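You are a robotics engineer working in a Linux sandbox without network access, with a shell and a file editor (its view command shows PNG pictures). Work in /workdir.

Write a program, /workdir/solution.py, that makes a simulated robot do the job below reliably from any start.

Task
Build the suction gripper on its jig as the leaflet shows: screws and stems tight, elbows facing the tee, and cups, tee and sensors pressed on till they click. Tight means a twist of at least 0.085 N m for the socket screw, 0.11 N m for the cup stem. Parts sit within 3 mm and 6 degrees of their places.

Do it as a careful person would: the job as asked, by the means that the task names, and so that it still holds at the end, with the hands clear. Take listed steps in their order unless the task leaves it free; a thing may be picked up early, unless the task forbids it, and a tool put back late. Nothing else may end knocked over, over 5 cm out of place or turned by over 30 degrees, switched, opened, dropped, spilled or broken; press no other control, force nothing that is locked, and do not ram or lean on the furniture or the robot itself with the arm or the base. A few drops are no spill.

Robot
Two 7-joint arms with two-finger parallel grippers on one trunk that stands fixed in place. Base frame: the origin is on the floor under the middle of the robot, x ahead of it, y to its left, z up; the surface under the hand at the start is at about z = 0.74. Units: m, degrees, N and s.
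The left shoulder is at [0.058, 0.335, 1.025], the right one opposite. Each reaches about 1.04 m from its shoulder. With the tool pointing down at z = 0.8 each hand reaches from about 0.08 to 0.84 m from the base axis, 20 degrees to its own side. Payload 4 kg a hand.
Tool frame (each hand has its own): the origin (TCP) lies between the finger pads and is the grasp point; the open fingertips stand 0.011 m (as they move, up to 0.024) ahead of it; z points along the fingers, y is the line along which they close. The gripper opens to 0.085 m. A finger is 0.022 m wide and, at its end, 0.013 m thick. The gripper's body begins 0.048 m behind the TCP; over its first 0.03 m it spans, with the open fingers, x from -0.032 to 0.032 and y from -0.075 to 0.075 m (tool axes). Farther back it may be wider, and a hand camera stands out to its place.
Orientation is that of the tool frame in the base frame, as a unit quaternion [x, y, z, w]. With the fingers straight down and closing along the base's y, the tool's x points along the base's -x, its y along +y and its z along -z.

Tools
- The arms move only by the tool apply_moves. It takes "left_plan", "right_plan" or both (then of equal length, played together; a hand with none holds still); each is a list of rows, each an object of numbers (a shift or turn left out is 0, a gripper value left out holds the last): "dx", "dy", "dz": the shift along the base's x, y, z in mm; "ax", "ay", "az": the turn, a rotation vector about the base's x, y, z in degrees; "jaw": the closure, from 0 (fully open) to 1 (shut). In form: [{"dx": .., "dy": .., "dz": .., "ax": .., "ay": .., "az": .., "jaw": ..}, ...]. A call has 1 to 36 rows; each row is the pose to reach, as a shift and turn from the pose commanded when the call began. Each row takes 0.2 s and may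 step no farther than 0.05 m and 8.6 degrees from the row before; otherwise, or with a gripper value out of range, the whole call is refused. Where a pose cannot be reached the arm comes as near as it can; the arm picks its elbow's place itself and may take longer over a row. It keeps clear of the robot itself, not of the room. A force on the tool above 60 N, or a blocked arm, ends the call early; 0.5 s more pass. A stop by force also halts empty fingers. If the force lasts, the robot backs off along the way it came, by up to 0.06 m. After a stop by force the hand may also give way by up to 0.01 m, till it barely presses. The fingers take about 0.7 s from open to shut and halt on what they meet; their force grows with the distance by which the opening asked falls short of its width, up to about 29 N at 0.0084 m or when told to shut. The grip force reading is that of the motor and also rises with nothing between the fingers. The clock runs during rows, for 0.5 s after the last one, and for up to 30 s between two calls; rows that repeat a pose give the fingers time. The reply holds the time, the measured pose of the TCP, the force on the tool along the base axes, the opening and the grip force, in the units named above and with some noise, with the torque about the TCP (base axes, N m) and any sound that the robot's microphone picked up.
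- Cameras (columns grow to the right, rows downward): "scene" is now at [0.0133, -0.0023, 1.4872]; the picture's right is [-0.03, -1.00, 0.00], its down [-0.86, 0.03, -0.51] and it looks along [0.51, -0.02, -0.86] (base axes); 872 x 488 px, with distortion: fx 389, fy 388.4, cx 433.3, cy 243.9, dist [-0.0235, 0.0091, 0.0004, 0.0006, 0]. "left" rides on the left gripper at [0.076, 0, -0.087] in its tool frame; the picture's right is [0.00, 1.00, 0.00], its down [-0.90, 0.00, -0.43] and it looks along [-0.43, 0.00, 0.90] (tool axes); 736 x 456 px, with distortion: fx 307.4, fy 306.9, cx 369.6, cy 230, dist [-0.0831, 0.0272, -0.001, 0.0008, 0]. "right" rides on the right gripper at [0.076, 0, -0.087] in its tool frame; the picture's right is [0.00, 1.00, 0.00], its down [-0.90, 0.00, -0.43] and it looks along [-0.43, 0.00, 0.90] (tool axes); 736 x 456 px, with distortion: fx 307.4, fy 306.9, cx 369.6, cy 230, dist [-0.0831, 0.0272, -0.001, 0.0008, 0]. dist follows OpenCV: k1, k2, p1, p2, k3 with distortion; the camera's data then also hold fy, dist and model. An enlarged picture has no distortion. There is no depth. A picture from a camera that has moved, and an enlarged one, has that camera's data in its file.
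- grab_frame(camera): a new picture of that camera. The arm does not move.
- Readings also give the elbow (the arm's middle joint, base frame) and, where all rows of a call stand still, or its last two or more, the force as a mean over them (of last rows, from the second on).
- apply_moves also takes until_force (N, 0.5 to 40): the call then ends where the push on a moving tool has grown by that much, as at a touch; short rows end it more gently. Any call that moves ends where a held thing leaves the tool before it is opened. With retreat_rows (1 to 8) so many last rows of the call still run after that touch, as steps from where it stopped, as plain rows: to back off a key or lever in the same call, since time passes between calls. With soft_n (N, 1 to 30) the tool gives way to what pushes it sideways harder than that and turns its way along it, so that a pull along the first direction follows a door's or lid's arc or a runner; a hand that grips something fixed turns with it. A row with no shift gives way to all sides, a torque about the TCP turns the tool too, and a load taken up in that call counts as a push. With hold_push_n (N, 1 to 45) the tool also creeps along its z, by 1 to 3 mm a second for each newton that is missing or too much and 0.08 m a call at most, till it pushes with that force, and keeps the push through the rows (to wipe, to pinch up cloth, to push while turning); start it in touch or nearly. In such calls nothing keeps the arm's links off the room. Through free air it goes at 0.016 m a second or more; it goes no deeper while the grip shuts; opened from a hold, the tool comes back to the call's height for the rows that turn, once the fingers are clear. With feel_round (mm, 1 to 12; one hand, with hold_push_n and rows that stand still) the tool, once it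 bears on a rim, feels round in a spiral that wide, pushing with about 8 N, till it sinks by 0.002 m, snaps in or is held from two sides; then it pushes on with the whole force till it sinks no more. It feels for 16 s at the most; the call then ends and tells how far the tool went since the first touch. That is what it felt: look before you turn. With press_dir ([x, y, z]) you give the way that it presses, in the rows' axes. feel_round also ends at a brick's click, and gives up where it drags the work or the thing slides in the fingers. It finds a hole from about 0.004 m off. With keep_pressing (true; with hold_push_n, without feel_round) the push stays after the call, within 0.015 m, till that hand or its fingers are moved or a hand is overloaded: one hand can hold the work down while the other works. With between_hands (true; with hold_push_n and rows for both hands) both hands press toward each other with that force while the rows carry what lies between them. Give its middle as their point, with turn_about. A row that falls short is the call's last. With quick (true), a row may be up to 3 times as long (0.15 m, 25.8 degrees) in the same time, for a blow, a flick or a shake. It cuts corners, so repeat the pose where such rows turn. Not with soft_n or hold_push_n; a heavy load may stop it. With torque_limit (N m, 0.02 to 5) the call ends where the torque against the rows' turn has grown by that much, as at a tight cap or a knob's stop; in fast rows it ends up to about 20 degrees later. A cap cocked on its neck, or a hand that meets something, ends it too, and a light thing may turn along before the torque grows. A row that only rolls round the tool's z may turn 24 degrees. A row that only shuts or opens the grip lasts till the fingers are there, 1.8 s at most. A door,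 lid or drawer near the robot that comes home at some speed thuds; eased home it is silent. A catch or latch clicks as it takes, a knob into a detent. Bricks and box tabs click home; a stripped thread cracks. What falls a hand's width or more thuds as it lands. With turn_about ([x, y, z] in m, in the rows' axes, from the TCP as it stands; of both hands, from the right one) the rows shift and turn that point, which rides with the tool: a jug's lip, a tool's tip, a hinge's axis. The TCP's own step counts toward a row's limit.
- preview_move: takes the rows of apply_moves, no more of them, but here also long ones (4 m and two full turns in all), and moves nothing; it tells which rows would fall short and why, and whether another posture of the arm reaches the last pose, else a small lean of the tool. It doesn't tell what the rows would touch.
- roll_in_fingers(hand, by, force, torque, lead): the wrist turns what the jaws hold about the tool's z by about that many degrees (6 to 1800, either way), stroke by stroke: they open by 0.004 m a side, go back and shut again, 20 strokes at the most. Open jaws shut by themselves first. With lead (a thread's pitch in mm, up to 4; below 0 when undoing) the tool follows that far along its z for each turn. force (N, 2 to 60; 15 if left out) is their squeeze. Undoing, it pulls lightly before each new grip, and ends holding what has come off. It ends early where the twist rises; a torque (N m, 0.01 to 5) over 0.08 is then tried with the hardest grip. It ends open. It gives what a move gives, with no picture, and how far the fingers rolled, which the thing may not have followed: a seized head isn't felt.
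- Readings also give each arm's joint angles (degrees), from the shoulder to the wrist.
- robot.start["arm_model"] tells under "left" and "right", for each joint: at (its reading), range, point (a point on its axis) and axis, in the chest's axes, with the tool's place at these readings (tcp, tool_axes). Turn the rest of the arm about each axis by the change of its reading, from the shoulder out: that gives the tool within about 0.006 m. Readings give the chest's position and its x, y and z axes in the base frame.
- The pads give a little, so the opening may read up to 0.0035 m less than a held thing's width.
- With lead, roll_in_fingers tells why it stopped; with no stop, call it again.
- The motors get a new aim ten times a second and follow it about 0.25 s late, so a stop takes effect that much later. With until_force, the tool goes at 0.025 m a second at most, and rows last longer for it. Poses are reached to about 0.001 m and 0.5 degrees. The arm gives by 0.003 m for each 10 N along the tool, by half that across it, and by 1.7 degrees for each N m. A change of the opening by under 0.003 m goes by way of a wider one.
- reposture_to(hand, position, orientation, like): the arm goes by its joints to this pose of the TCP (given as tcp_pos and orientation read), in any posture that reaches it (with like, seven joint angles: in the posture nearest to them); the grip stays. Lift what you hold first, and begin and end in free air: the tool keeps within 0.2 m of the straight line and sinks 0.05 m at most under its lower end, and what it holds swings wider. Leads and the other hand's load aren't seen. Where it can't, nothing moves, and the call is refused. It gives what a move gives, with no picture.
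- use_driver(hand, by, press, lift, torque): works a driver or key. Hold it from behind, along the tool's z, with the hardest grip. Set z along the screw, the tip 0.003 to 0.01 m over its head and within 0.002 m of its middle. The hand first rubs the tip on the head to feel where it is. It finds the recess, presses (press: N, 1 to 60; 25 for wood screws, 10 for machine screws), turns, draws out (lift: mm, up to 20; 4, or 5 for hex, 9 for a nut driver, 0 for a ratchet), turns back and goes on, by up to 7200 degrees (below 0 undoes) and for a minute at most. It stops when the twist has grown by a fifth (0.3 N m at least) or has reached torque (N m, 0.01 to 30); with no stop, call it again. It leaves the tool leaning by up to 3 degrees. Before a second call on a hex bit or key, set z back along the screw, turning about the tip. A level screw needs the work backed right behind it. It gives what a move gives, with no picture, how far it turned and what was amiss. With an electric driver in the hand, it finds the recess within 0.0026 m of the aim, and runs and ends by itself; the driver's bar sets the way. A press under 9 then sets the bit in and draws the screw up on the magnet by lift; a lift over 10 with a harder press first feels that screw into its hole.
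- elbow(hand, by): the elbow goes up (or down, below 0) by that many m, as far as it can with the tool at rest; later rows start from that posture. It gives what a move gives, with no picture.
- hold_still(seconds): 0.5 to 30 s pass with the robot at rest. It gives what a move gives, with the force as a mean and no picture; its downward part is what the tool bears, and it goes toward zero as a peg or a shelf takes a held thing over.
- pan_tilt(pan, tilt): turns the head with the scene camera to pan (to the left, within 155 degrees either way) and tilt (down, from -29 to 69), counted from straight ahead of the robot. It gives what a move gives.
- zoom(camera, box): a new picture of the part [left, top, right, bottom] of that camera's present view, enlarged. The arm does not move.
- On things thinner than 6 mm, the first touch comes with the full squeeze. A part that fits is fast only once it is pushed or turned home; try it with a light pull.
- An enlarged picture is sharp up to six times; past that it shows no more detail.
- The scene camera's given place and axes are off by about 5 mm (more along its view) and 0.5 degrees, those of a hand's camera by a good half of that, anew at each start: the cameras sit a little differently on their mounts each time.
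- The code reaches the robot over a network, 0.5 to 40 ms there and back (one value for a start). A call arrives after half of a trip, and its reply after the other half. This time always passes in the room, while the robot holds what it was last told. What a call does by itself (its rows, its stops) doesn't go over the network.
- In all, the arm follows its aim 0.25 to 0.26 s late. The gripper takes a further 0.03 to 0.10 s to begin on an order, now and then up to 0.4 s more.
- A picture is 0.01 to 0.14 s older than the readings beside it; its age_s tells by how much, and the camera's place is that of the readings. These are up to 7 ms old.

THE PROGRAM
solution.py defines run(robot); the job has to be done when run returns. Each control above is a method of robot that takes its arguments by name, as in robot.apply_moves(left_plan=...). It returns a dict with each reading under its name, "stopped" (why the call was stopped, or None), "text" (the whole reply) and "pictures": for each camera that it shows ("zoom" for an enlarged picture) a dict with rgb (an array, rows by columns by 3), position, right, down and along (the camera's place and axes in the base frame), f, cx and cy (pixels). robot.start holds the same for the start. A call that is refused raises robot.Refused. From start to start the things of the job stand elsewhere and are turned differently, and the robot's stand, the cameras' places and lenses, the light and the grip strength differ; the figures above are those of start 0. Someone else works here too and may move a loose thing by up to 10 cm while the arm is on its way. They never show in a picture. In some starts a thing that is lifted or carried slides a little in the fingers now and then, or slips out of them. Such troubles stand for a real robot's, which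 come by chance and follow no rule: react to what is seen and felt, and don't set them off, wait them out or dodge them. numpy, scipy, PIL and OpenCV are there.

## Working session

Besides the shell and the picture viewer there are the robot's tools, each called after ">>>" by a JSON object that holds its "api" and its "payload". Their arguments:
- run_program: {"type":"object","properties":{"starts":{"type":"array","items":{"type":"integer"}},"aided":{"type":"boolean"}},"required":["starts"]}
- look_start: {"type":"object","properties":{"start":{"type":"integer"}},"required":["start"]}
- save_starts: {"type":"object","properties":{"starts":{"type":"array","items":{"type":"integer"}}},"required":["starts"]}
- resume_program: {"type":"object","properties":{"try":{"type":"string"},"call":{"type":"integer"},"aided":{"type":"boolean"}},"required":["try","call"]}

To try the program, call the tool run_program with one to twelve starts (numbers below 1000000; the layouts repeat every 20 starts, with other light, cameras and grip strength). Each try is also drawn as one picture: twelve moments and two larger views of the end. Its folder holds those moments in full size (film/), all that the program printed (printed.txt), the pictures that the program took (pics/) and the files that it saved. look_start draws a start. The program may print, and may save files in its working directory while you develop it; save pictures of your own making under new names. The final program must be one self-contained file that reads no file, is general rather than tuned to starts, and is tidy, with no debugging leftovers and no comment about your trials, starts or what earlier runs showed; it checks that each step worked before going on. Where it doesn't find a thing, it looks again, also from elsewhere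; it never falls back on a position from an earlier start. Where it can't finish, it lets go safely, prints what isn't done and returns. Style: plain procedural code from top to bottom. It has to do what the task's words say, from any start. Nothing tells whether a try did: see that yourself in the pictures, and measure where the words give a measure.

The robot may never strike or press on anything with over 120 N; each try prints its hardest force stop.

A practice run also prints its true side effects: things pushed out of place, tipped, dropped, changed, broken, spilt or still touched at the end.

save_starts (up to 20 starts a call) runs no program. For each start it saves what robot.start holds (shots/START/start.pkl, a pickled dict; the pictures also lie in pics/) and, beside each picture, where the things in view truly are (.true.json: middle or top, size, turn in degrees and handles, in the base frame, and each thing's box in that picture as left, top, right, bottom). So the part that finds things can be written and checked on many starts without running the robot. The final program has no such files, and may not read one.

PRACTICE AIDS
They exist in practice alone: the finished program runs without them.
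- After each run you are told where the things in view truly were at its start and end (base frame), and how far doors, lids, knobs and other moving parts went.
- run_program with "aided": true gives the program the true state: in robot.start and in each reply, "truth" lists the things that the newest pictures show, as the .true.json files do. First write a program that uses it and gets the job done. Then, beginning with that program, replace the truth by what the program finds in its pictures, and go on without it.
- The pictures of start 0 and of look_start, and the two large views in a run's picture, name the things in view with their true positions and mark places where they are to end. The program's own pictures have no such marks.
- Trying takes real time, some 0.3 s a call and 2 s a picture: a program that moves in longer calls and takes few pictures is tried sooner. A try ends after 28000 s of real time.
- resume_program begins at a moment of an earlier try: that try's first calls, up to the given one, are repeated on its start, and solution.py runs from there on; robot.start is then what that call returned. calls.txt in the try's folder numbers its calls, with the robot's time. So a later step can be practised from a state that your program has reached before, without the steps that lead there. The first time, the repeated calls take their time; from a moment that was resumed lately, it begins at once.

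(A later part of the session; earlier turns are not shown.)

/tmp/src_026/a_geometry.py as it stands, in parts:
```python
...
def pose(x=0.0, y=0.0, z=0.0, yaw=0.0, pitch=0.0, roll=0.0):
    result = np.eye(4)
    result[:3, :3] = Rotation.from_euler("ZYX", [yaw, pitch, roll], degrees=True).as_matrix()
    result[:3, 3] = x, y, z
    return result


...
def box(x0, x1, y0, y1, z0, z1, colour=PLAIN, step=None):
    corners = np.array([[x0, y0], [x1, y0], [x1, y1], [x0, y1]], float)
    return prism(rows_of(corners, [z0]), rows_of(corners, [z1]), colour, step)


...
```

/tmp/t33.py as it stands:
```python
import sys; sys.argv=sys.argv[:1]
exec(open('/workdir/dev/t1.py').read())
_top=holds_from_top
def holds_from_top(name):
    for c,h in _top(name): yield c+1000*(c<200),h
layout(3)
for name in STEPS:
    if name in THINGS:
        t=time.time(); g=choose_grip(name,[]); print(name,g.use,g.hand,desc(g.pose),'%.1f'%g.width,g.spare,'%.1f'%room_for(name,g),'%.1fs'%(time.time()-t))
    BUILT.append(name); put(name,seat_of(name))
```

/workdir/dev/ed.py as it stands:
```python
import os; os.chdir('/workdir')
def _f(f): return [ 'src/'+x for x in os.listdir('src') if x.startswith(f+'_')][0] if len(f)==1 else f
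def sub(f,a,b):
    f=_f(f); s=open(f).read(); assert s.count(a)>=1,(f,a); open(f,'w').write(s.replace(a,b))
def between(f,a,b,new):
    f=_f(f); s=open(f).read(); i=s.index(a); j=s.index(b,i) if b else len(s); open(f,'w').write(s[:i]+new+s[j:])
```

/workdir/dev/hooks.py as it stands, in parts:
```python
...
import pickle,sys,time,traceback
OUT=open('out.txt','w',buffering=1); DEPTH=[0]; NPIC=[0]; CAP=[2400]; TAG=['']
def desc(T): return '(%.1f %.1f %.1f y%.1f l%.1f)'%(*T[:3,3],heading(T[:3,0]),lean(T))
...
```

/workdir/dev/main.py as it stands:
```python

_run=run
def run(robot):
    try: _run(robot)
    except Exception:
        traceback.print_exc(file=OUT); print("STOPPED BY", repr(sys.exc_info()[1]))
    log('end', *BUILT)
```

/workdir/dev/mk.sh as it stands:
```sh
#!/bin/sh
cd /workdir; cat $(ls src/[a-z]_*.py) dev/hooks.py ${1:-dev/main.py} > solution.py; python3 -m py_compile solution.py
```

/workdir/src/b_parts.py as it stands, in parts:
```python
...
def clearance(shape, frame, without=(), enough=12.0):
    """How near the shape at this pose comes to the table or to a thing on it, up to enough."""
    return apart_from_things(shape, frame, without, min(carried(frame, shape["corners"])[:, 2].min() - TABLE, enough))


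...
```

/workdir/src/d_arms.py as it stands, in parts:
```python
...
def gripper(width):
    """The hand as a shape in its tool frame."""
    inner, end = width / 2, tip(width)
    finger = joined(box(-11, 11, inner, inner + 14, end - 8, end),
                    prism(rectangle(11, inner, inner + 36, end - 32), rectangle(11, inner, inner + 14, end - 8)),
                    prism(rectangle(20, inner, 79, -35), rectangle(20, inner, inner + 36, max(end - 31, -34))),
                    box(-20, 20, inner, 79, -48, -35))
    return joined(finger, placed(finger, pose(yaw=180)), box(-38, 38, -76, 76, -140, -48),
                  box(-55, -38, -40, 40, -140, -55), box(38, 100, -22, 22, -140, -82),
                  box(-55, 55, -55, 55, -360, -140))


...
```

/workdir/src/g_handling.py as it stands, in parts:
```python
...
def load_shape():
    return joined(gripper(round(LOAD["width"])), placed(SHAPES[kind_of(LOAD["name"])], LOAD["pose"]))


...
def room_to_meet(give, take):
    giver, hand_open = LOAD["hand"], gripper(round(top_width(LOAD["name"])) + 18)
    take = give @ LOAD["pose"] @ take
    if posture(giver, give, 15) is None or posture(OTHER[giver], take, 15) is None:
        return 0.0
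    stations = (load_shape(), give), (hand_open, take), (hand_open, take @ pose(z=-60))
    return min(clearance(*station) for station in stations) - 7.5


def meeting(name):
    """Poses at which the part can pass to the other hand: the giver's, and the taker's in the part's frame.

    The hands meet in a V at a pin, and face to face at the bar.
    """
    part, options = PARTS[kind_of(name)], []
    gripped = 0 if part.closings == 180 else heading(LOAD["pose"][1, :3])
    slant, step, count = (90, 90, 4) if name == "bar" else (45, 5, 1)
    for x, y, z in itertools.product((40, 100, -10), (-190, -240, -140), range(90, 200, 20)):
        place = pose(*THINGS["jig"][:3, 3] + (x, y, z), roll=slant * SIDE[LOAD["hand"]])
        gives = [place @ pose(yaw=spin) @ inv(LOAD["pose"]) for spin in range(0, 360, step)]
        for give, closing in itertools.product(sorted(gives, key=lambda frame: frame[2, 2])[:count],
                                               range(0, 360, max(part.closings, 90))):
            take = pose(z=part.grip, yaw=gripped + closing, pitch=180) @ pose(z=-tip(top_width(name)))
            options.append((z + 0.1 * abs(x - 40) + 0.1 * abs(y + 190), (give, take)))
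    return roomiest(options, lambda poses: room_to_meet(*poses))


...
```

View /workdir/v.png

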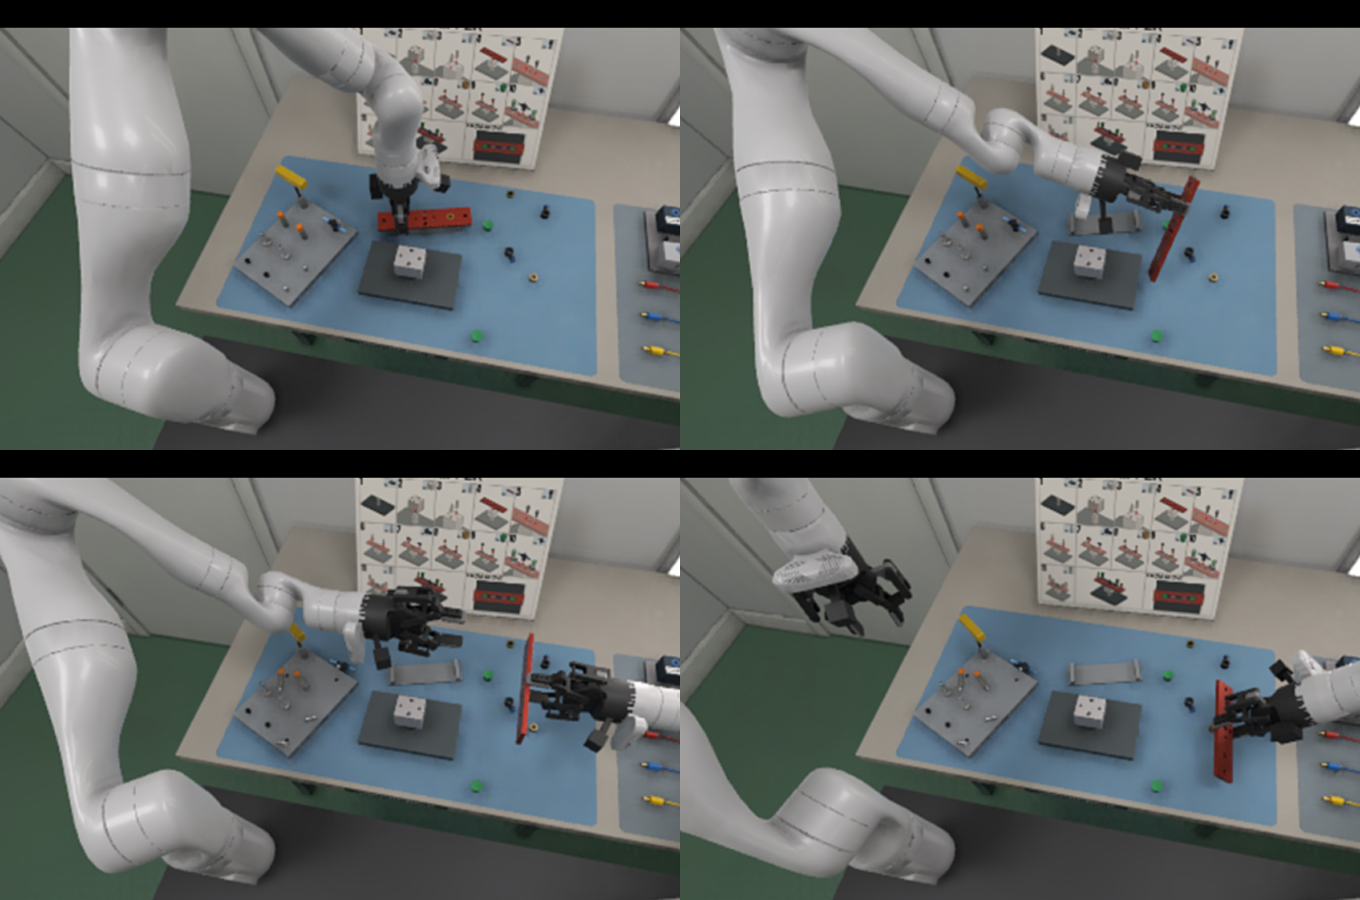

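```bash
cd /workdir && python3 - <<'E'
exec(open('dev/ed.py').read())
sub('d','box(-55, 55, -55, 55, -360, -140))','box(-55, 55, -55, 55, -250, -140), box(-75, 75, -75, 75, -380, -250))')
sub('g','''    stations = (load_shape(), give), (hand_open, take), (hand_open, take @ pose(z=-60))
    return min(clearance(*station) for station in stations) - 7.5''','''    ways = (frame @ pose(z=-back) for frame in (give, take) for back in (0, 60, 120))
    return min(clearance(load_shape(), give), *(clearance(hand_open, frame) for frame in ways)) - 7.5''')
sub('g','range(90, 200, 20)','range(90, 240, 20)')
E
(OMP_NUM_THREADS=1 timeout 500 python3 dev/t33.py 0 1 2 4 7 9| cut -c1-110) & OMP_NUM_THREADS=1 timeout 550 python3 dev/t1.py 0 1 2 3 4 5 6 7 8 9 10 11 > /tmp/t1.txt; wait; cat /tmp/t1.txt | cut -c1-300
```

```text
0 right [50.    0.   14.62] give [ 488.72 -104.56  930.  ] x [-1.  0. -0.] [ -25.   63.  -22.  107.  -71.   75
0 right [50.    0.   14.62] give [ 488.72 -104.56  930.  ] x [-1.  0. -0.] [ -25.   63.  -22.  107.  -71.   75
0 right [-50.     0.    14.62] give [ 388.72 -104.56  930.  ] x [-1.  0. -0.] [-30.  62. -22. 125. -71.  70. -
1 left [50.    0.   14.62] give [ 498.66 -268.05  960.  ] x [-0. -0. -1.] [  6.  74. -52.  88. -97.  36. -12.]
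1 right [-50.    -0.    14.62] give [ 498.66 -297.3  1000.  ] x [-0. -0.  1.] [-46.  58. -24.  92. -52.  93. 1
1 right [-50.    -0.    14.62] give [ 498.66 -297.3  1000.  ] x [-0. -0.  1.] [-46.  58. -24.  92. -52.  93. 1
2 left [50.    0.   14.62] give [ 451.02 -130.13  960.  ] x [-0. -0. -1.] [-12.  71. -53. 111. -97.  40.  -1.]
2 right [50.    0.   14.62] give [ 501.02 -159.38  950.  ] x [-1.  0. -0.] [ -32.   61.  -23.  103.  -64.   79
2 right [-50.     0.    14.62] give [ 451.02 -159.38 1000.  ] x [-0. -0.  1.] [-36.  52. -26. 113. -64.  78. 1
4 left [-50.    -0.    14.62] give [512.76 -76.55 960.  ] x [0. 0. 1.] [ -2.  60. -23. 102. -93.  68. 162.] n1
4 right [50.    0.   14.62] give [ 502.76 -205.8   930.  ] x [-1.  0. -0.] [ -36.   64.  -22.   98.  -59.   82
4 right [50.    0.   14.62] give [ 502.76 -205.8   930.  ] x [-1.  0. -0.] [ -36.   64.  -22.   98.  -59.   82
7 left [50.    0.   14.62] give [ 497.94 -166.27  960.  ] x [-0. -0. -1.] [ -0.  65. -39.  99. -97.  52. -13.]
7 right [50.   -0.   14.62] give [ 547.94 -195.51  950.  ] x [-1.  0. -0.] [ -32.   64.  -22.   91.  -61.   84
7 right [-50.    -0.    14.62] give [ 497.94 -195.51 1000.  ] x [-0. -0.  1.] [-37.  55. -25. 102. -61.  83. 1
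9 left [50.    0.   14.62] give [ 490.81 -229.77  960.  ] x [-0. -0. -1.] [  1.  73. -53.  94. -97.  37.  -9.]
9 right [50.   -0.   14.62] give [ 540.81 -259.02  950.  ] x [-1.  0. -0.] [ -39.   65.  -22.   87.  -56.   89
9 right [50.   -0.   14.62] give [ 540.81 -259.02  950.  ] x [-1.  0. -0.] [ -39.   65.  -22.   87.  -56.   89
0 (398.7 50.1 740.0) yaw 90.0 lean 0.0 elbow 1:s l w31.4 s7 r2.9 (317.2 34.0 740.0) yaw 118.0 lean 0.0
1 (458.7 -92.7 740.0) yaw 90.3 lean 0.0 
2 (411.0 -4.8 740.0) yaw 90.3 lean 0.0 elbow 1:s r w17.7 s14 r4.5 (382.5 -139.1 740.0) yaw -121.0 lean 0.0
3 (513.0 46.9 740.0) yaw 90.4 lean 0.0 
4 (412.8 48.8 740.0) yaw 90.2 lean 0.0 
5 (465.4 -0.4 740.0) yaw 90.4 lean 0.0 
6 (460.0 3.2 740.0) yaw 90.0 lean 0.0 
7 (457.9 9.1 740.0) yaw 90.1 lean 0.0 spacer 2:s r w15.8 s14 r4.5 (472.0 -132.0 740.0) yaw 36.0 lean 0.0
8 (362.4 -49.7 740.0) yaw 89.9 lean 0.0 bar:b l w43.6 s14 r2.6 (469.0 -66.0 756.0) yaw -95.0 lean 0.0
9 (450.8 -54.4 740.0) yaw 89.8 lean 0.0 spacer 2:s r w15.8 s14 r4.2 (462.0 -193.0 740.0) yaw 98.0 lean 0.0
10 (351.9 51.9 740.0) yaw 90.2 lean 0.0 
11 (413.1 -2.0 740.0) yaw 90.6 lean 0.0 
```

```bash
cd /workdir && sed -i 's/CAP=\[2400\]/CAP=[3000]/' dev/hooks.py && dev/mk.sh && rm -rf /tmp/src_030 && cp -r src /tmp/src_030; du -sh runs; df -h /workdir | tail -1
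```

```text
2.3G	runs
/dev/vda        252G  4.0G   78G   5% /
```

>>> {"api": "run_program", "payload": {"starts": [52,53,54,55,56,57,58,59,60,61,62,63], "aided": true}}

```text
start 52: the program ran to its end; ended at 1020 s after 527 calls; force stops 0; side effects: none; picture: runs/030_start52/film.png
truly, at the start (base frame, m): head block middle [0.329, -0.085, 0.76], turned 40.0 degrees; cross bar middle [0.49, 0.097, 0.76], turned -75.0 degrees; banjo elbow middle [0.567, -0.16, 0.746], turned -4.0 degrees; brass spacer middle [0.602, -0.079, 0.745], turned 124.0 degrees; banjo elbow middle [0.444, -0.093, 0.746], turned -152.0 degrees; brass spacer middle [0.399, -0.143, 0.745], turned 166.0 degrees; cup stem middle [0.372, 0.408, 0.772], turned -114.0 degrees; cup stem middle [0.35, 0.359, 0.772], turned -114.0 degrees; suction cup middle [0.503, -0.039, 0.749], turned -137.0 degrees; suction cup middle [0.254, -0.046, 0.749], turned 101.0 degrees; plate sensor middle [0.422, 0.386, 0.773], turned -114.0 degrees; plate sensor middle [0.4, 0.337, 0.773], turned -114.0 degrees; tube tee middle [0.433, 0.278, 0.765], turned -114.0 degrees; t-handle hex key middle [0.479, 0.365, 0.803], turned -114.0 degrees; parts rack middle [0.375, 0.348, 0.765], turned -114.0 degrees; bar rest middle [0.49, 0.097, 0.748], turned 15.0 degrees
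truly, at the end (base frame, m): head block middle [0.36, 0.1, 0.802], turned 89.0 degrees; cross bar middle [0.36, 0.1, 0.826], turned -90.0 degrees; banjo elbow middle [0.36, 0.148, 0.849], turned -89.0 degrees; brass spacer middle [0.36, 0.155, 0.86], turned -161.0 degrees; dowel pin middle [0.346, 0.1, 0.822], turned 28.0 degrees; banjo elbow middle [0.36, 0.052, 0.849], turned 90.0 degrees; brass spacer middle [0.36, 0.045, 0.86], turned -149.0 degrees; socket screw middle [0.36, 0.118, 0.826], turned -55.0 degrees; socket screw middle [0.36, 0.082, 0.826], turned 7.0 degrees; cup stem middle [0.359, 0.155, 0.848], turned -128.0 degrees; cup stem middle [0.36, 0.045, 0.848], turned -126.0 degrees; suction cup middle [0.359, 0.155, 0.874], turned -76.0 degrees; suction cup middle [0.36, 0.045, 0.874], turned 117.0 degrees; plate sensor middle [0.359, 0.186, 0.85], turned -178.0 degrees; plate sensor middle [0.36, 0.013, 0.85], turned -178.0 degrees; tube tee middle [0.36, 0.1, 0.842], turned 90.0 degrees
The gripper is built.

start 53: the program ran to its end; ended at 1101 s after 567 calls; force stops 0; side effects: none; picture: runs/030_start53/film.png
truly, at the start (base frame, m): head block middle [0.402, -0.37, 0.76], turned -21.0 degrees; cross bar middle [0.513, -0.133, 0.76], turned -74.0 degrees; dowel pin middle [0.332, 0.132, 0.757], turned -103.0 degrees; banjo elbow middle [0.464, -0.284, 0.746], turned 77.0 degrees; brass spacer middle [0.263, -0.188, 0.745], turned -30.0 degrees; dowel pin middle [0.386, 0.12, 0.757], turned -103.0 degrees; banjo elbow middle [0.551, -0.287, 0.746], turned -72.0 degrees; brass spacer middle [0.413, -0.25, 0.745], turned -160.0 degrees; socket screw middle [0.356, 0.238, 0.755], turned -103.0 degrees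; cup stem middle [0.409, 0.226, 0.772], turned -103.0 degrees; cup stem middle [0.397, 0.173, 0.772], turned -103.0 degrees; suction cup middle [0.486, 0.015, 0.749], turned 60.0 degrees; suction cup middle [0.552, -0.388, 0.749], turned -74.0 degrees; plate sensor middle [0.463, 0.214, 0.773], turned -103.0 degrees; plate sensor middle [0.451, 0.161, 0.773], turned -103.0 degrees; tube tee middle [0.495, 0.11, 0.765], turned -103.0 degrees
truly, at the end (base frame, m): head block middle [0.36, -0.1, 0.802], turned 90.0 degrees; cross bar middle [0.36, -0.1, 0.826], turned -90.0 degrees; banjo elbow middle [0.36, -0.148, 0.849], turned 90.0 degrees; brass spacer middle [0.361, -0.155, 0.86], turned -106.0 degrees; dowel pin middle [0.346, -0.1, 0.822], turned -114.0 degrees; banjo elbow middle [0.36, -0.052, 0.849], turned -89.0 degrees; brass spacer middle [0.36, -0.045, 0.86], turned -161.0 degrees; socket screw middle [0.36, -0.082, 0.826], turned 39.0 degrees; socket screw middle [0.36, -0.118, 0.826], turned 53.0 degrees; cup stem middle [0.36, -0.045, 0.848], turned -112.0 degrees; cup stem middle [0.36, -0.155, 0.848], turned -113.0 degrees; suction cup middle [0.36, -0.155, 0.874], turned 44.0 degrees; suction cup middle [0.36, -0.045, 0.874], turned 15.0 degrees; plate sensor middle [0.36, -0.013, 0.849], turned -1.0 degrees; plate sensor middle [0.36, -0.187, 0.849], turned 178.0 degrees; tube tee middle [0.36, -0.1, 0.842], turned 90.0 degrees
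The gripper is built.

start 54: the program ran to its end; ended at 939 s after 474 calls; force stops 0; side effects: none; picture: runs/030_start54/film.png
truly, at the start (base frame, m): head block middle [0.422, -0.152, 0.76], turned -16.0 degrees; cross bar middle [0.594, -0.053, 0.76], turned -95.0 degrees; dowel pin middle [0.426, 0.19, 0.757], turned -81.0 degrees; banjo elbow middle [0.612, -0.262, 0.746], turned -167.0 degrees; brass spacer middle [0.535, -0.13, 0.745], turned -117.0 degrees; dowel pin middle [0.48, 0.199, 0.757], turned -81.0 degrees; banjo elbow middle [0.369, -0.277, 0.746], turned 118.0 degrees; brass spacer middle [0.684, -0.14, 0.745], turned -173.0 degrees; socket screw middle [0.409, 0.297, 0.755], turned -81.0 degrees; socket screw middle [0.417, 0.243, 0.755], turned -81.0 degrees; cup stem middle [0.463, 0.306, 0.772], turned -81.0 degrees; cup stem middle [0.472, 0.252, 0.772], turned -81.0 degrees; suction cup middle [0.46, -0.212, 0.749], turned -158.0 degrees; suction cup middle [0.691, -0.323, 0.749], turned 144.0 degrees; plate sensor middle [0.517, 0.314, 0.773], turned -81.0 degrees; plate sensor middle [0.526, 0.261, 0.773], turned -81.0 degrees
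truly, at the end (base frame, m): head block middle [0.46, 0.0, 0.802], turned -90.0 degrees; cross bar middle [0.46, 0.0, 0.826], turned -90.0 degrees; dowel pin middle [0.474, 0.0, 0.822], turned -61.0 degrees; banjo elbow middle [0.46, 0.049, 0.849], turned -90.0 degrees; brass spacer middle [0.459, -0.054, 0.86], turned -15.0 degrees; dowel pin middle [0.446, 0.0, 0.822], turned -31.0 degrees; banjo elbow middle [0.46, -0.048, 0.849], turned 90.0 degrees; brass spacer middle [0.46, 0.055, 0.86], turned -85.0 degrees; socket screw middle [0.46, 0.018, 0.826], turned 77.0 degrees; socket screw middle [0.46, -0.018, 0.826], turned 85.0 degrees; cup stem middle [0.46, 0.055, 0.848], turned -114.0 degrees; cup stem middle [0.459, -0.055, 0.848], turned -98.0 degrees; suction cup middle [0.459, -0.055, 0.874], turned -99.0 degrees; suction cup middle [0.46, 0.055, 0.874], turned -127.0 degrees; plate sensor middle [0.46, 0.087, 0.85], turned 179.0 degrees; plate sensor middle [0.459, -0.087, 0.85], turned -179.0 degrees
The gripper is built.

start 55: the program ran to its end; ended at 1124 s after 581 calls; force stops 0; side effects: none; picture: runs/030_start55/film.png
truly, at the start (base frame, m): head block middle [0.435, -0.145, 0.76], turned -88.0 degrees; cross bar middle [0.515, -0.003, 0.76], turned -93.0 degrees; dowel pin middle [0.321, 0.218, 0.757], turned -88.0 degrees; banjo elbow middle [0.354, -0.274, 0.746], turned -20.0 degrees; brass spacer middle [0.478, -0.31, 0.745], turned 36.0 degrees; dowel pin middle [0.376, 0.22, 0.757], turned -88.0 degrees; banjo elbow middle [0.564, -0.174, 0.746], turned 54.0 degrees; brass spacer middle [0.587, -0.012, 0.745], turned 95.0 degrees; socket screw middle [0.316, 0.326, 0.755], turned -88.0 degrees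; socket screw middle [0.319, 0.272, 0.755], turned -88.0 degrees; cup stem middle [0.371, 0.328, 0.772], turned -88.0 degrees; cup stem middle [0.374, 0.274, 0.772], turned -88.0 degrees; suction cup middle [0.382, -0.132, 0.749], turned 169.0 degrees; suction cup middle [0.63, -0.15, 0.749], turned 79.0 degrees; plate sensor middle [0.426, 0.33, 0.773], turned -88.0 degrees; plate sensor middle [0.429, 0.276, 0.773], turned -88.0 degrees
truly, at the end (base frame, m): head block middle [0.41, 0.05, 0.802], turned -91.0 degrees; cross bar middle [0.409, 0.05, 0.826], turned -90.0 degrees; banjo elbow middle [0.409, 0.002, 0.849], turned 90.0 degrees; brass spacer middle [0.41, 0.105, 0.86], turned 110.0 degrees; dowel pin middle [0.396, 0.05, 0.822], turned -107.0 degrees; banjo elbow middle [0.41, 0.098, 0.849], turned -90.0 degrees; brass spacer middle [0.409, -0.005, 0.86], turned 156.0 degrees; socket screw middle [0.41, 0.068, 0.826], turned 79.0 degrees; socket screw middle [0.41, 0.032, 0.826], turned 72.0 degrees; cup stem middle [0.41, 0.105, 0.848], turned -100.0 degrees; cup stem middle [0.409, -0.005, 0.848], turned -85.0 degrees; suction cup middle [0.409, -0.005, 0.874], turned -146.0 degrees; suction cup middle [0.41, 0.105, 0.874], turned 154.0 degrees; plate sensor middle [0.41, 0.137, 0.85], turned -1.0 degrees; plate sensor middle [0.409, -0.037, 0.85], turned 16.0 degrees; tube tee middle [0.409, 0.05, 0.842], turned 89.0 degrees
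The gripper is built.

start 56: the program ran to its end; ended at 1118 s after 559 calls; force stops 0; side effects: none; picture: runs/030_start56/film.png
truly, at the start (base frame, m): head block middle [0.675, -0.355, 0.76], turned 162.0 degrees; cross bar middle [0.647, -0.072, 0.76], turned -83.0 degrees; dowel pin middle [0.467, 0.174, 0.757], turned -116.0 degrees; banjo elbow middle [0.45, -0.182, 0.746], turned 0.0 degrees; brass spacer middle [0.381, -0.229, 0.745], turned -162.0 degrees; dowel pin middle [0.517, 0.15, 0.757], turned -116.0 degrees; banjo elbow middle [0.499, -0.266, 0.746], turned -132.0 degrees; brass spacer middle [0.437, -0.249, 0.745], turned -132.0 degrees; socket screw middle [0.515, 0.271, 0.755], turned -116.0 degrees; socket screw middle [0.491, 0.222, 0.755], turned -116.0 degrees; cup stem middle [0.564, 0.247, 0.772], turned -116.0 degrees; cup stem middle [0.54, 0.198, 0.772], turned -116.0 degrees; suction cup middle [0.679, -0.286, 0.749], turned -40.0 degrees; suction cup middle [0.574, -0.134, 0.749], turned -17.0 degrees; plate sensor middle [0.614, 0.223, 0.773], turned -116.0 degrees; plate sensor middle [0.59, 0.174, 0.773], turned -116.0 degrees
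truly, at the end (base frame, m): head block middle [0.46, -0.05, 0.802], turned -91.0 degrees; cross bar middle [0.461, -0.05, 0.826], turned -89.0 degrees; dowel pin middle [0.474, -0.05, 0.822], turned -107.0 degrees; banjo elbow middle [0.46, -0.002, 0.849], turned -92.0 degrees; brass spacer middle [0.461, -0.106, 0.86], turned -118.0 degrees; dowel pin middle [0.446, -0.05, 0.822], turned -155.0 degrees; banjo elbow middle [0.461, -0.098, 0.849], turned 91.0 degrees; brass spacer middle [0.46, 0.004, 0.86], turned -71.0 degrees; socket screw middle [0.46, -0.032, 0.826], turned -9.0 degrees; socket screw middle [0.46, -0.068, 0.826], turned 46.0 degrees; cup stem middle [0.46, 0.005, 0.848], turned -141.0 degrees; cup stem middle [0.461, -0.105, 0.848], turned -127.0 degrees; suction cup middle [0.46, 0.005, 0.874], turned 50.0 degrees; suction cup middle [0.461, -0.105, 0.875], turned 61.0 degrees; plate sensor middle [0.46, 0.037, 0.849], turned -179.0 degrees; plate sensor middle [0.461, -0.137, 0.85], turned -179.0 degrees
The gripper is built.

start 57: the program ran to its end; ended at 1046 s after 513 calls; force stops 0; side effects: none; picture: runs/030_start57/film.png
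truly, at the start (base frame, m): head block middle [0.55, -0.161, 0.76], turned 38.0 degrees; cross bar middle [0.537, 0.064, 0.76], turned -73.0 degrees; banjo elbow middle [0.452, -0.131, 0.746], turned 139.0 degrees; brass spacer middle [0.276, -0.132, 0.745], turned -124.0 degrees; dowel pin middle [0.323, 0.169, 0.757], turned -95.0 degrees; banjo elbow middle [0.32, -0.252, 0.746], turned -31.0 degrees; brass spacer middle [0.392, -0.126, 0.745], turned -60.0 degrees; socket screw middle [0.278, 0.281, 0.755], turned -95.0 degrees; cup stem middle [0.333, 0.276, 0.772], turned -95.0 degrees; cup stem middle [0.328, 0.222, 0.772], turned -95.0 degrees; suction cup middle [0.435, -0.244, 0.749], turned -162.0 degrees; suction cup middle [0.451, -0.077, 0.749], turned 66.0 degrees; plate sensor middle [0.388, 0.271, 0.773], turned -95.0 degrees; plate sensor middle [0.383, 0.217, 0.773], turned -95.0 degrees; tube tee middle [0.433, 0.173, 0.765], turned -95.0 degrees; t-handle hex key middle [0.448, 0.27, 0.803], turned -95.0 degrees
truly, at the end (base frame, m): head block middle [0.36, 0.0, 0.802], turned 90.0 degrees; cross bar middle [0.359, 0.0, 0.826], turned -90.0 degrees; banjo elbow middle [0.36, -0.048, 0.849], turned 89.0 degrees; brass spacer middle [0.359, 0.055, 0.86], turned -109.0 degrees; dowel pin middle [0.346, 0.0, 0.822], turned -133.0 degrees; banjo elbow middle [0.359, 0.049, 0.849], turned -89.0 degrees; brass spacer middle [0.36, -0.055, 0.86], turned -26.0 degrees; socket screw middle [0.36, 0.018, 0.826], turned 48.0 degrees; socket screw middle [0.36, -0.018, 0.826], turned 58.0 degrees; cup stem middle [0.359, 0.055, 0.848], turned -84.0 degrees; cup stem middle [0.36, -0.055, 0.848], turned -100.0 degrees; suction cup middle [0.36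, -0.055, 0.874], turned -101.0 degrees; suction cup middle [0.359, 0.055, 0.874], turned 142.0 degrees; plate sensor middle [0.359, 0.087, 0.85], turned -179.0 degrees; plate sensor middle [0.36, -0.087, 0.849], turned -44.0 degrees; tube tee middle [0.359, 0.0, 0.842], turned 90.0 degrees
The gripper is built.

start 58: the program ran to its end; ended at 1432 s after 815 calls; force stops 0; side effects: none; picture: runs/030_start58/film.png
truly, at the start (base frame, m): head block middle [0.289, -0.111, 0.76], turned -49.0 degrees; cross bar middle [0.522, 0.054, 0.76], turned -90.0 degrees; banjo elbow middle [0.57, -0.155, 0.746], turned -133.0 degrees; brass spacer middle [0.257, 0.053, 0.745], turned 164.0 degrees; dowel pin middle [0.4, 0.295, 0.757], turned -67.0 degrees; banjo elbow middle [0.376, -0.046, 0.746], turned -157.0 degrees; brass spacer middle [0.244, -0.026, 0.745], turned -136.0 degrees; cup stem middle [0.357, 0.394, 0.772], turned -67.0 degrees; cup stem middle [0.379, 0.344, 0.772], turned -67.0 degrees; suction cup middle [0.4, -0.1, 0.749], turned -125.0 degrees; suction cup middle [0.477, -0.077, 0.749], turned -126.0 degrees; plate sensor middle [0.408, 0.416, 0.773], turned -67.0 degrees; plate sensor middle [0.429, 0.366, 0.773], turned -67.0 degrees; tube tee middle [0.495, 0.351, 0.765], turned -67.0 degrees; t-handle hex key middle [0.461, 0.443, 0.803], turned -67.0 degrees; parts rack middle [0.404, 0.355, 0.765], turned -67.0 degrees
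truly, at the end (base frame, m): head block middle [0.36, 0.1, 0.802], turned -90.0 degrees; cross bar middle [0.36, 0.1, 0.826], turned -90.0 degrees; banjo elbow middle [0.36, 0.148, 0.849], turned -91.0 degrees; brass spacer middle [0.36, 0.155, 0.86], turned -135.0 degrees; dowel pin middle [0.346, 0.1, 0.822], turned -13.0 degrees; banjo elbow middle [0.36, 0.052, 0.849], turned 90.0 degrees; brass spacer middle [0.359, 0.045, 0.86], turned -125.0 degrees; socket screw middle [0.36, 0.118, 0.826], turned 78.0 degrees; socket screw middle [0.36, 0.082, 0.826], turned 95.0 degrees; cup stem middle [0.36, 0.155, 0.848], turned -87.0 degrees; cup stem middle [0.359, 0.045, 0.848], turned -84.0 degrees; suction cup middle [0.36, 0.155, 0.874], turned -81.0 degrees; suction cup middle [0.359, 0.045, 0.874], turned -66.0 degrees; plate sensor middle [0.36, 0.187, 0.849], turned -12.0 degrees; plate sensor middle [0.359, 0.013, 0.85], turned -47.0 degrees; tube tee middle [0.36, 0.1, 0.842], turned 89.0 degrees
The gripper is built.

start 59: the program ran to its end; ended at 1416 s after 780 calls; force stops 0; side effects: none; picture: runs/030_start59/film.png
truly, at the start (base frame, m): head block middle [0.328, -0.169, 0.76], turned -101.0 degrees; cross bar middle [0.53, -0.013, 0.76], turned -95.0 degrees; dowel pin middle [0.338, 0.15, 0.757], turned -80.0 degrees; banjo elbow middle [0.462, 0.066, 0.746], turned -98.0 degrees; brass spacer middle [0.436, -0.145, 0.745], turned -150.0 degrees; dowel pin middle [0.392, 0.159, 0.757], turned -80.0 degrees; banjo elbow middle [0.513, -0.232, 0.746], turned -41.0 degrees; brass spacer middle [0.391, -0.271, 0.745], turned -114.0 degrees; socket screw middle [0.319, 0.256, 0.755], turned -80.0 degrees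; socket screw middle [0.328, 0.203, 0.755], turned -80.0 degrees; cup stem middle [0.373, 0.265, 0.772], turned -80.0 degrees; cup stem middle [0.383, 0.212, 0.772], turned -80.0 degrees; suction cup middle [0.493, -0.159, 0.749], turned 77.0 degrees; suction cup middle [0.233, -0.133, 0.749], turned -162.0 degrees; plate sensor middle [0.428, 0.275, 0.773], turned -80.0 degrees; plate sensor middle [0.437, 0.221, 0.773], turned -80.0 degrees
truly, at the end (base frame, m): head block middle [0.36, 0.0, 0.802], turned -89.0 degrees; cross bar middle [0.36, 0.0, 0.826], turned -90.0 degrees; dowel pin middle [0.374, 0.0, 0.822], turned -9.0 degrees; banjo elbow middle [0.36, 0.048, 0.849], turned -90.0 degrees; brass spacer middle [0.359, -0.055, 0.86], turned -59.0 degrees; dowel pin middle [0.346, 0.0, 0.822], turned -153.0 degrees; banjo elbow middle [0.359, -0.048, 0.849], turned 90.0 degrees; brass spacer middle [0.36, 0.055, 0.86], turned -69.0 degrees; socket screw middle [0.36, 0.018, 0.826], turned 56.0 degrees; socket screw middle [0.36, -0.018, 0.826], turned 76.0 degrees; cup stem middle [0.36, 0.055, 0.848], turned -85.0 degrees; cup stem middle [0.36, -0.055, 0.848], turned -85.0 degrees; suction cup middle [0.36, 0.055, 0.874], turned 137.0 degrees; suction cup middle [0.36, -0.055, 0.874], turned -164.0 degrees; plate sensor middle [0.36, 0.087, 0.849], turned -179.0 degrees; plate sensor middle [0.359, -0.087, 0.85], turned -30.0 degrees
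The gripper is built.

start 60: the program ran to its end; ended at 1113 s after 616 calls; force stops 0; side effects: none; picture: runs/030_start60/film.png
truly, at the start (base frame, m): head block middle [0.432, -0.237, 0.76], turned -149.0 degrees; cross bar middle [0.561, 0.036, 0.76], turned -108.0 degrees; dowel pin middle [0.408, 0.215, 0.757], turned -93.0 degrees; banjo elbow middle [0.314, 0.04, 0.746], turned 118.0 degrees; brass spacer middle [0.313, -0.008, 0.745], turned -120.0 degrees; dowel pin middle [0.463, 0.211, 0.757], turned -93.0 degrees; banjo elbow middle [0.601, -0.137, 0.746], turned -100.0 degrees; brass spacer middle [0.642, 0.105, 0.745], turned 146.0 degrees; socket screw middle [0.414, 0.322, 0.755], turned -93.0 degrees; socket screw middle [0.411, 0.269, 0.755], turned -93.0 degrees; cup stem middle [0.469, 0.319, 0.772], turned -93.0 degrees; cup stem middle [0.466, 0.265, 0.772], turned -93.0 degrees; suction cup middle [0.538, -0.176, 0.749], turned -25.0 degrees; suction cup middle [0.344, -0.277, 0.749], turned 108.0 degrees; plate sensor middle [0.524, 0.316, 0.773], turned -93.0 degrees; plate sensor middle [0.521, 0.262, 0.773], turned -93.0 degrees
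truly, at the end (base frame, m): head block middle [0.41, 0.05, 0.802], turned -90.0 degrees; cross bar middle [0.41, 0.05, 0.826], turned -90.0 degrees; dowel pin middle [0.424, 0.05, 0.822], turned -86.0 degrees; banjo elbow middle [0.41, 0.098, 0.849], turned -90.0 degrees; brass spacer middle [0.41, -0.005, 0.86], turned -54.0 degrees; dowel pin middle [0.396, 0.05, 0.822], turned -64.0 degrees; banjo elbow middle [0.41, 0.002, 0.849], turned 90.0 degrees; brass spacer middle [0.41, 0.105, 0.86], turned 101.0 degrees; socket screw middle [0.41, 0.068, 0.826], turned -15.0 degrees; socket screw middle [0.41, 0.032, 0.826], turned 68.0 degrees; cup stem middle [0.411, 0.105, 0.848], turned -115.0 degrees; cup stem middle [0.41, -0.005, 0.848], turned -116.0 degrees; suction cup middle [0.411, 0.105, 0.874], turned 50.0 degrees; suction cup middle [0.41, -0.005, 0.874], turned 152.0 degrees; plate sensor middle [0.411, 0.137, 0.849], turned -12.0 degrees; plate sensor middle [0.41, -0.038, 0.85], turned 179.0 degrees
The gripper is built.

start 61: the program ran to its end; ended at 1032 s after 499 calls; force stops 0; side effects: none; picture: runs/030_start61/film.png
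truly, at the start (base frame, m): head block middle [0.364, -0.306, 0.76], turned 177.0 degrees; cross bar middle [0.62, -0.1, 0.76], turned -90.0 degrees; dowel pin middle [0.425, 0.075, 0.757], turned -86.0 degrees; banjo elbow middle [0.56, -0.138, 0.746], turned -68.0 degrees; brass spacer middle [0.557, -0.042, 0.745], turned -124.0 degrees; dowel pin middle [0.48, 0.078, 0.757], turned -86.0 degrees; banjo elbow middle [0.578, -0.251, 0.746], turned 71.0 degrees; brass spacer middle [0.578, -0.395, 0.745], turned 128.0 degrees; socket screw middle [0.418, 0.182, 0.755], turned -86.0 degrees; socket screw middle [0.421, 0.128, 0.755], turned -86.0 degrees; cup stem middle [0.473, 0.186, 0.772], turned -86.0 degrees; cup stem middle [0.476, 0.132, 0.772], turned -86.0 degrees; suction cup middle [0.467, -0.377, 0.749], turned 115.0 degrees; suction cup middle [0.547, -0.343, 0.749], turned 2.0 degrees; plate sensor middle [0.528, 0.189, 0.773], turned -86.0 degrees; plate sensor middle [0.531, 0.135, 0.773], turned -86.0 degrees
truly, at the end (base frame, m): head block middle [0.46, -0.1, 0.802], turned -90.0 degrees; cross bar middle [0.46, -0.1, 0.826], turned -90.0 degrees; dowel pin middle [0.474, -0.1, 0.822], turned 10.0 degrees; banjo elbow middle [0.459, -0.148, 0.849], turned 90.0 degrees; brass spacer middle [0.46, -0.155, 0.86], turned 161.0 degrees; dowel pin middle [0.446, -0.1, 0.822], turned -21.0 degrees; banjo elbow middle [0.46, -0.052, 0.849], turned -89.0 degrees; brass spacer middle [0.46, -0.045, 0.86], turned -138.0 degrees; socket screw middle [0.46, -0.082, 0.826], turned 71.0 degrees; socket screw middle [0.46, -0.118, 0.826], turned 63.0 degrees; cup stem middle [0.46, -0.045, 0.848], turned -100.0 degrees; cup stem middle [0.46, -0.155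, 0.848], turned -82.0 degrees; suction cup middle [0.46, -0.155, 0.874], turned -170.0 degrees; suction cup middle [0.46, -0.045, 0.874], turned 89.0 degrees; plate sensor middle [0.46, -0.014, 0.85], turned 180.0 degrees; plate sensor middle [0.46, -0.187, 0.849], turned 136.0 degrees
The gripper is built.

start 62: the program ran to its end; ended at 3003 s after 1373 calls; force stops 0; side effects: none; picture: runs/030_start62/film.png
truly, at the start (base frame, m): head block middle [0.348, -0.359, 0.76], turned 84.0 degrees; cross bar middle [0.545, -0.048, 0.76], turned -82.0 degrees; banjo elbow middle [0.379, -0.145, 0.746], turned -121.0 degrees; brass spacer middle [0.519, -0.246, 0.745], turned 171.0 degrees; dowel pin middle [0.364, 0.207, 0.757], turned -103.0 degrees; banjo elbow middle [0.489, -0.365, 0.746], turned -58.0 degrees; brass spacer middle [0.288, -0.119, 0.745], turned -4.0 degrees; cup stem middle [0.388, 0.312, 0.772], turned -103.0 degrees; cup stem middle [0.376, 0.26, 0.772], turned -103.0 degrees; suction cup middle [0.616, -0.017, 0.749], turned -74.0 degrees; suction cup middle [0.29, -0.024, 0.749], turned 104.0 degrees; plate sensor middle [0.442, 0.3, 0.773], turned -103.0 degrees; plate sensor middle [0.43, 0.247, 0.773], turned -103.0 degrees; tube tee middle [0.473, 0.196, 0.765], turned -103.0 degrees; t-handle hex key middle [0.501, 0.291, 0.803], turned -103.0 degrees; parts rack middle [0.402, 0.254, 0.765], turned -103.0 degrees
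truly, at the end (base frame, m): head block middle [0.41, 0.0, 0.802], turned 90.0 degrees; cross bar middle [0.41, 0.0, 0.826], turned -89.0 degrees; banjo elbow middle [0.411, -0.049, 0.849], turned 90.0 degrees; brass spacer middle [0.406, 0.042, 0.86], turned -125.0 degrees; dowel pin middle [0.396, 0.0, 0.822], turned 29.0 degrees; banjo elbow middle [0.41, 0.048, 0.849], turned -89.0 degrees; cup stem middle [0.41, 0.055, 0.848], turned -21.0 degrees; cup stem middle [0.411, -0.055, 0.848], turned -104.0 degrees; suction cup middle [0.616, -0.017, 0.749], turned -74.0 degrees; suction cup middle [0.29, -0.024, 0.749], turned 104.0 degrees; plate sensor middle [0.442, 0.3, 0.773], turned -103.0 degrees; plate sensor middle [0.43, 0.247, 0.773], turned -103.0 degrees; tube tee middle [0.473, 0.196, 0.765], turned -103.0 degrees; yellow plug middle [0.34, -0.471, 0.746], turned -90.0 degrees; blue plug middle [0.408, -0.471, 0.746], turned -90.0 degrees; quill jig middle [0.41, 0.0, 0.771], turned -90.0 degrees
STOPPED BY RuntimeError('dev time cap')

start 63: the program ran to its end; ended at 985 s after 497 calls; force stops 0; side effects: none; picture: runs/030_start63/film.png
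truly, at the start (base frame, m): head block middle [0.581, -0.169, 0.76], turned 168.0 degrees; cross bar middle [0.679, 0.038, 0.76], turned -89.0 degrees; dowel pin middle [0.486, 0.245, 0.757], turned -92.0 degrees; banjo elbow middle [0.504, -0.138, 0.746], turned 118.0 degrees; brass spacer middle [0.68, -0.184, 0.745], turned -97.0 degrees; dowel pin middle [0.541, 0.242, 0.757], turned -92.0 degrees; banjo elbow middle [0.407, 0.075, 0.746], turned 126.0 degrees; brass spacer middle [0.689, -0.105, 0.745], turned -137.0 degrees; socket screw middle [0.49, 0.353, 0.755], turned -92.0 degrees; socket screw middle [0.488, 0.299, 0.755], turned -92.0 degrees; cup stem middle [0.545, 0.35, 0.772], turned -92.0 degrees; cup stem middle [0.543, 0.296, 0.772], turned -92.0 degrees; suction cup middle [0.454, -0.294, 0.749], turned -42.0 degrees; suction cup middle [0.595, 0.006, 0.749], turned -178.0 degrees; plate sensor middle [0.6, 0.348, 0.773], turned -92.0 degrees; plate sensor middle [0.598, 0.294, 0.773], turned -92.0 degrees
truly, at the end (base frame, m): head block middle [0.51, 0.05, 0.802], turned -91.0 degrees; cross bar middle [0.51, 0.05, 0.826], turned -91.0 degrees; dowel pin middle [0.524, 0.05, 0.822], turned -59.0 degrees; banjo elbow middle [0.51, 0.098, 0.849], turned -90.0 degrees; brass spacer middle [0.509, -0.005, 0.86], turned -8.0 degrees; dowel pin middle [0.496, 0.05, 0.822], turned -19.0 degrees; banjo elbow middle [0.509, 0.002, 0.849], turned 89.0 degrees; brass spacer middle [0.51, 0.105, 0.86], turned -63.0 degrees; socket screw middle [0.51, 0.068, 0.826], turned -1.0 degrees; socket screw middle [0.51, 0.032, 0.826], turned 4.0 degrees; cup stem middle [0.51, 0.105, 0.848], turned -114.0 degrees; cup stem middle [0.509, -0.005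, 0.848], turned -98.0 degrees; suction cup middle [0.509, -0.005, 0.874], turned 17.0 degrees; suction cup middle [0.51, 0.105, 0.874], turned -89.0 degrees; plate sensor middle [0.511, 0.137, 0.849], turned -1.0 degrees; plate sensor middle [0.509, -0.037, 0.849], turned 178.0 degrees
The gripper is built.
```

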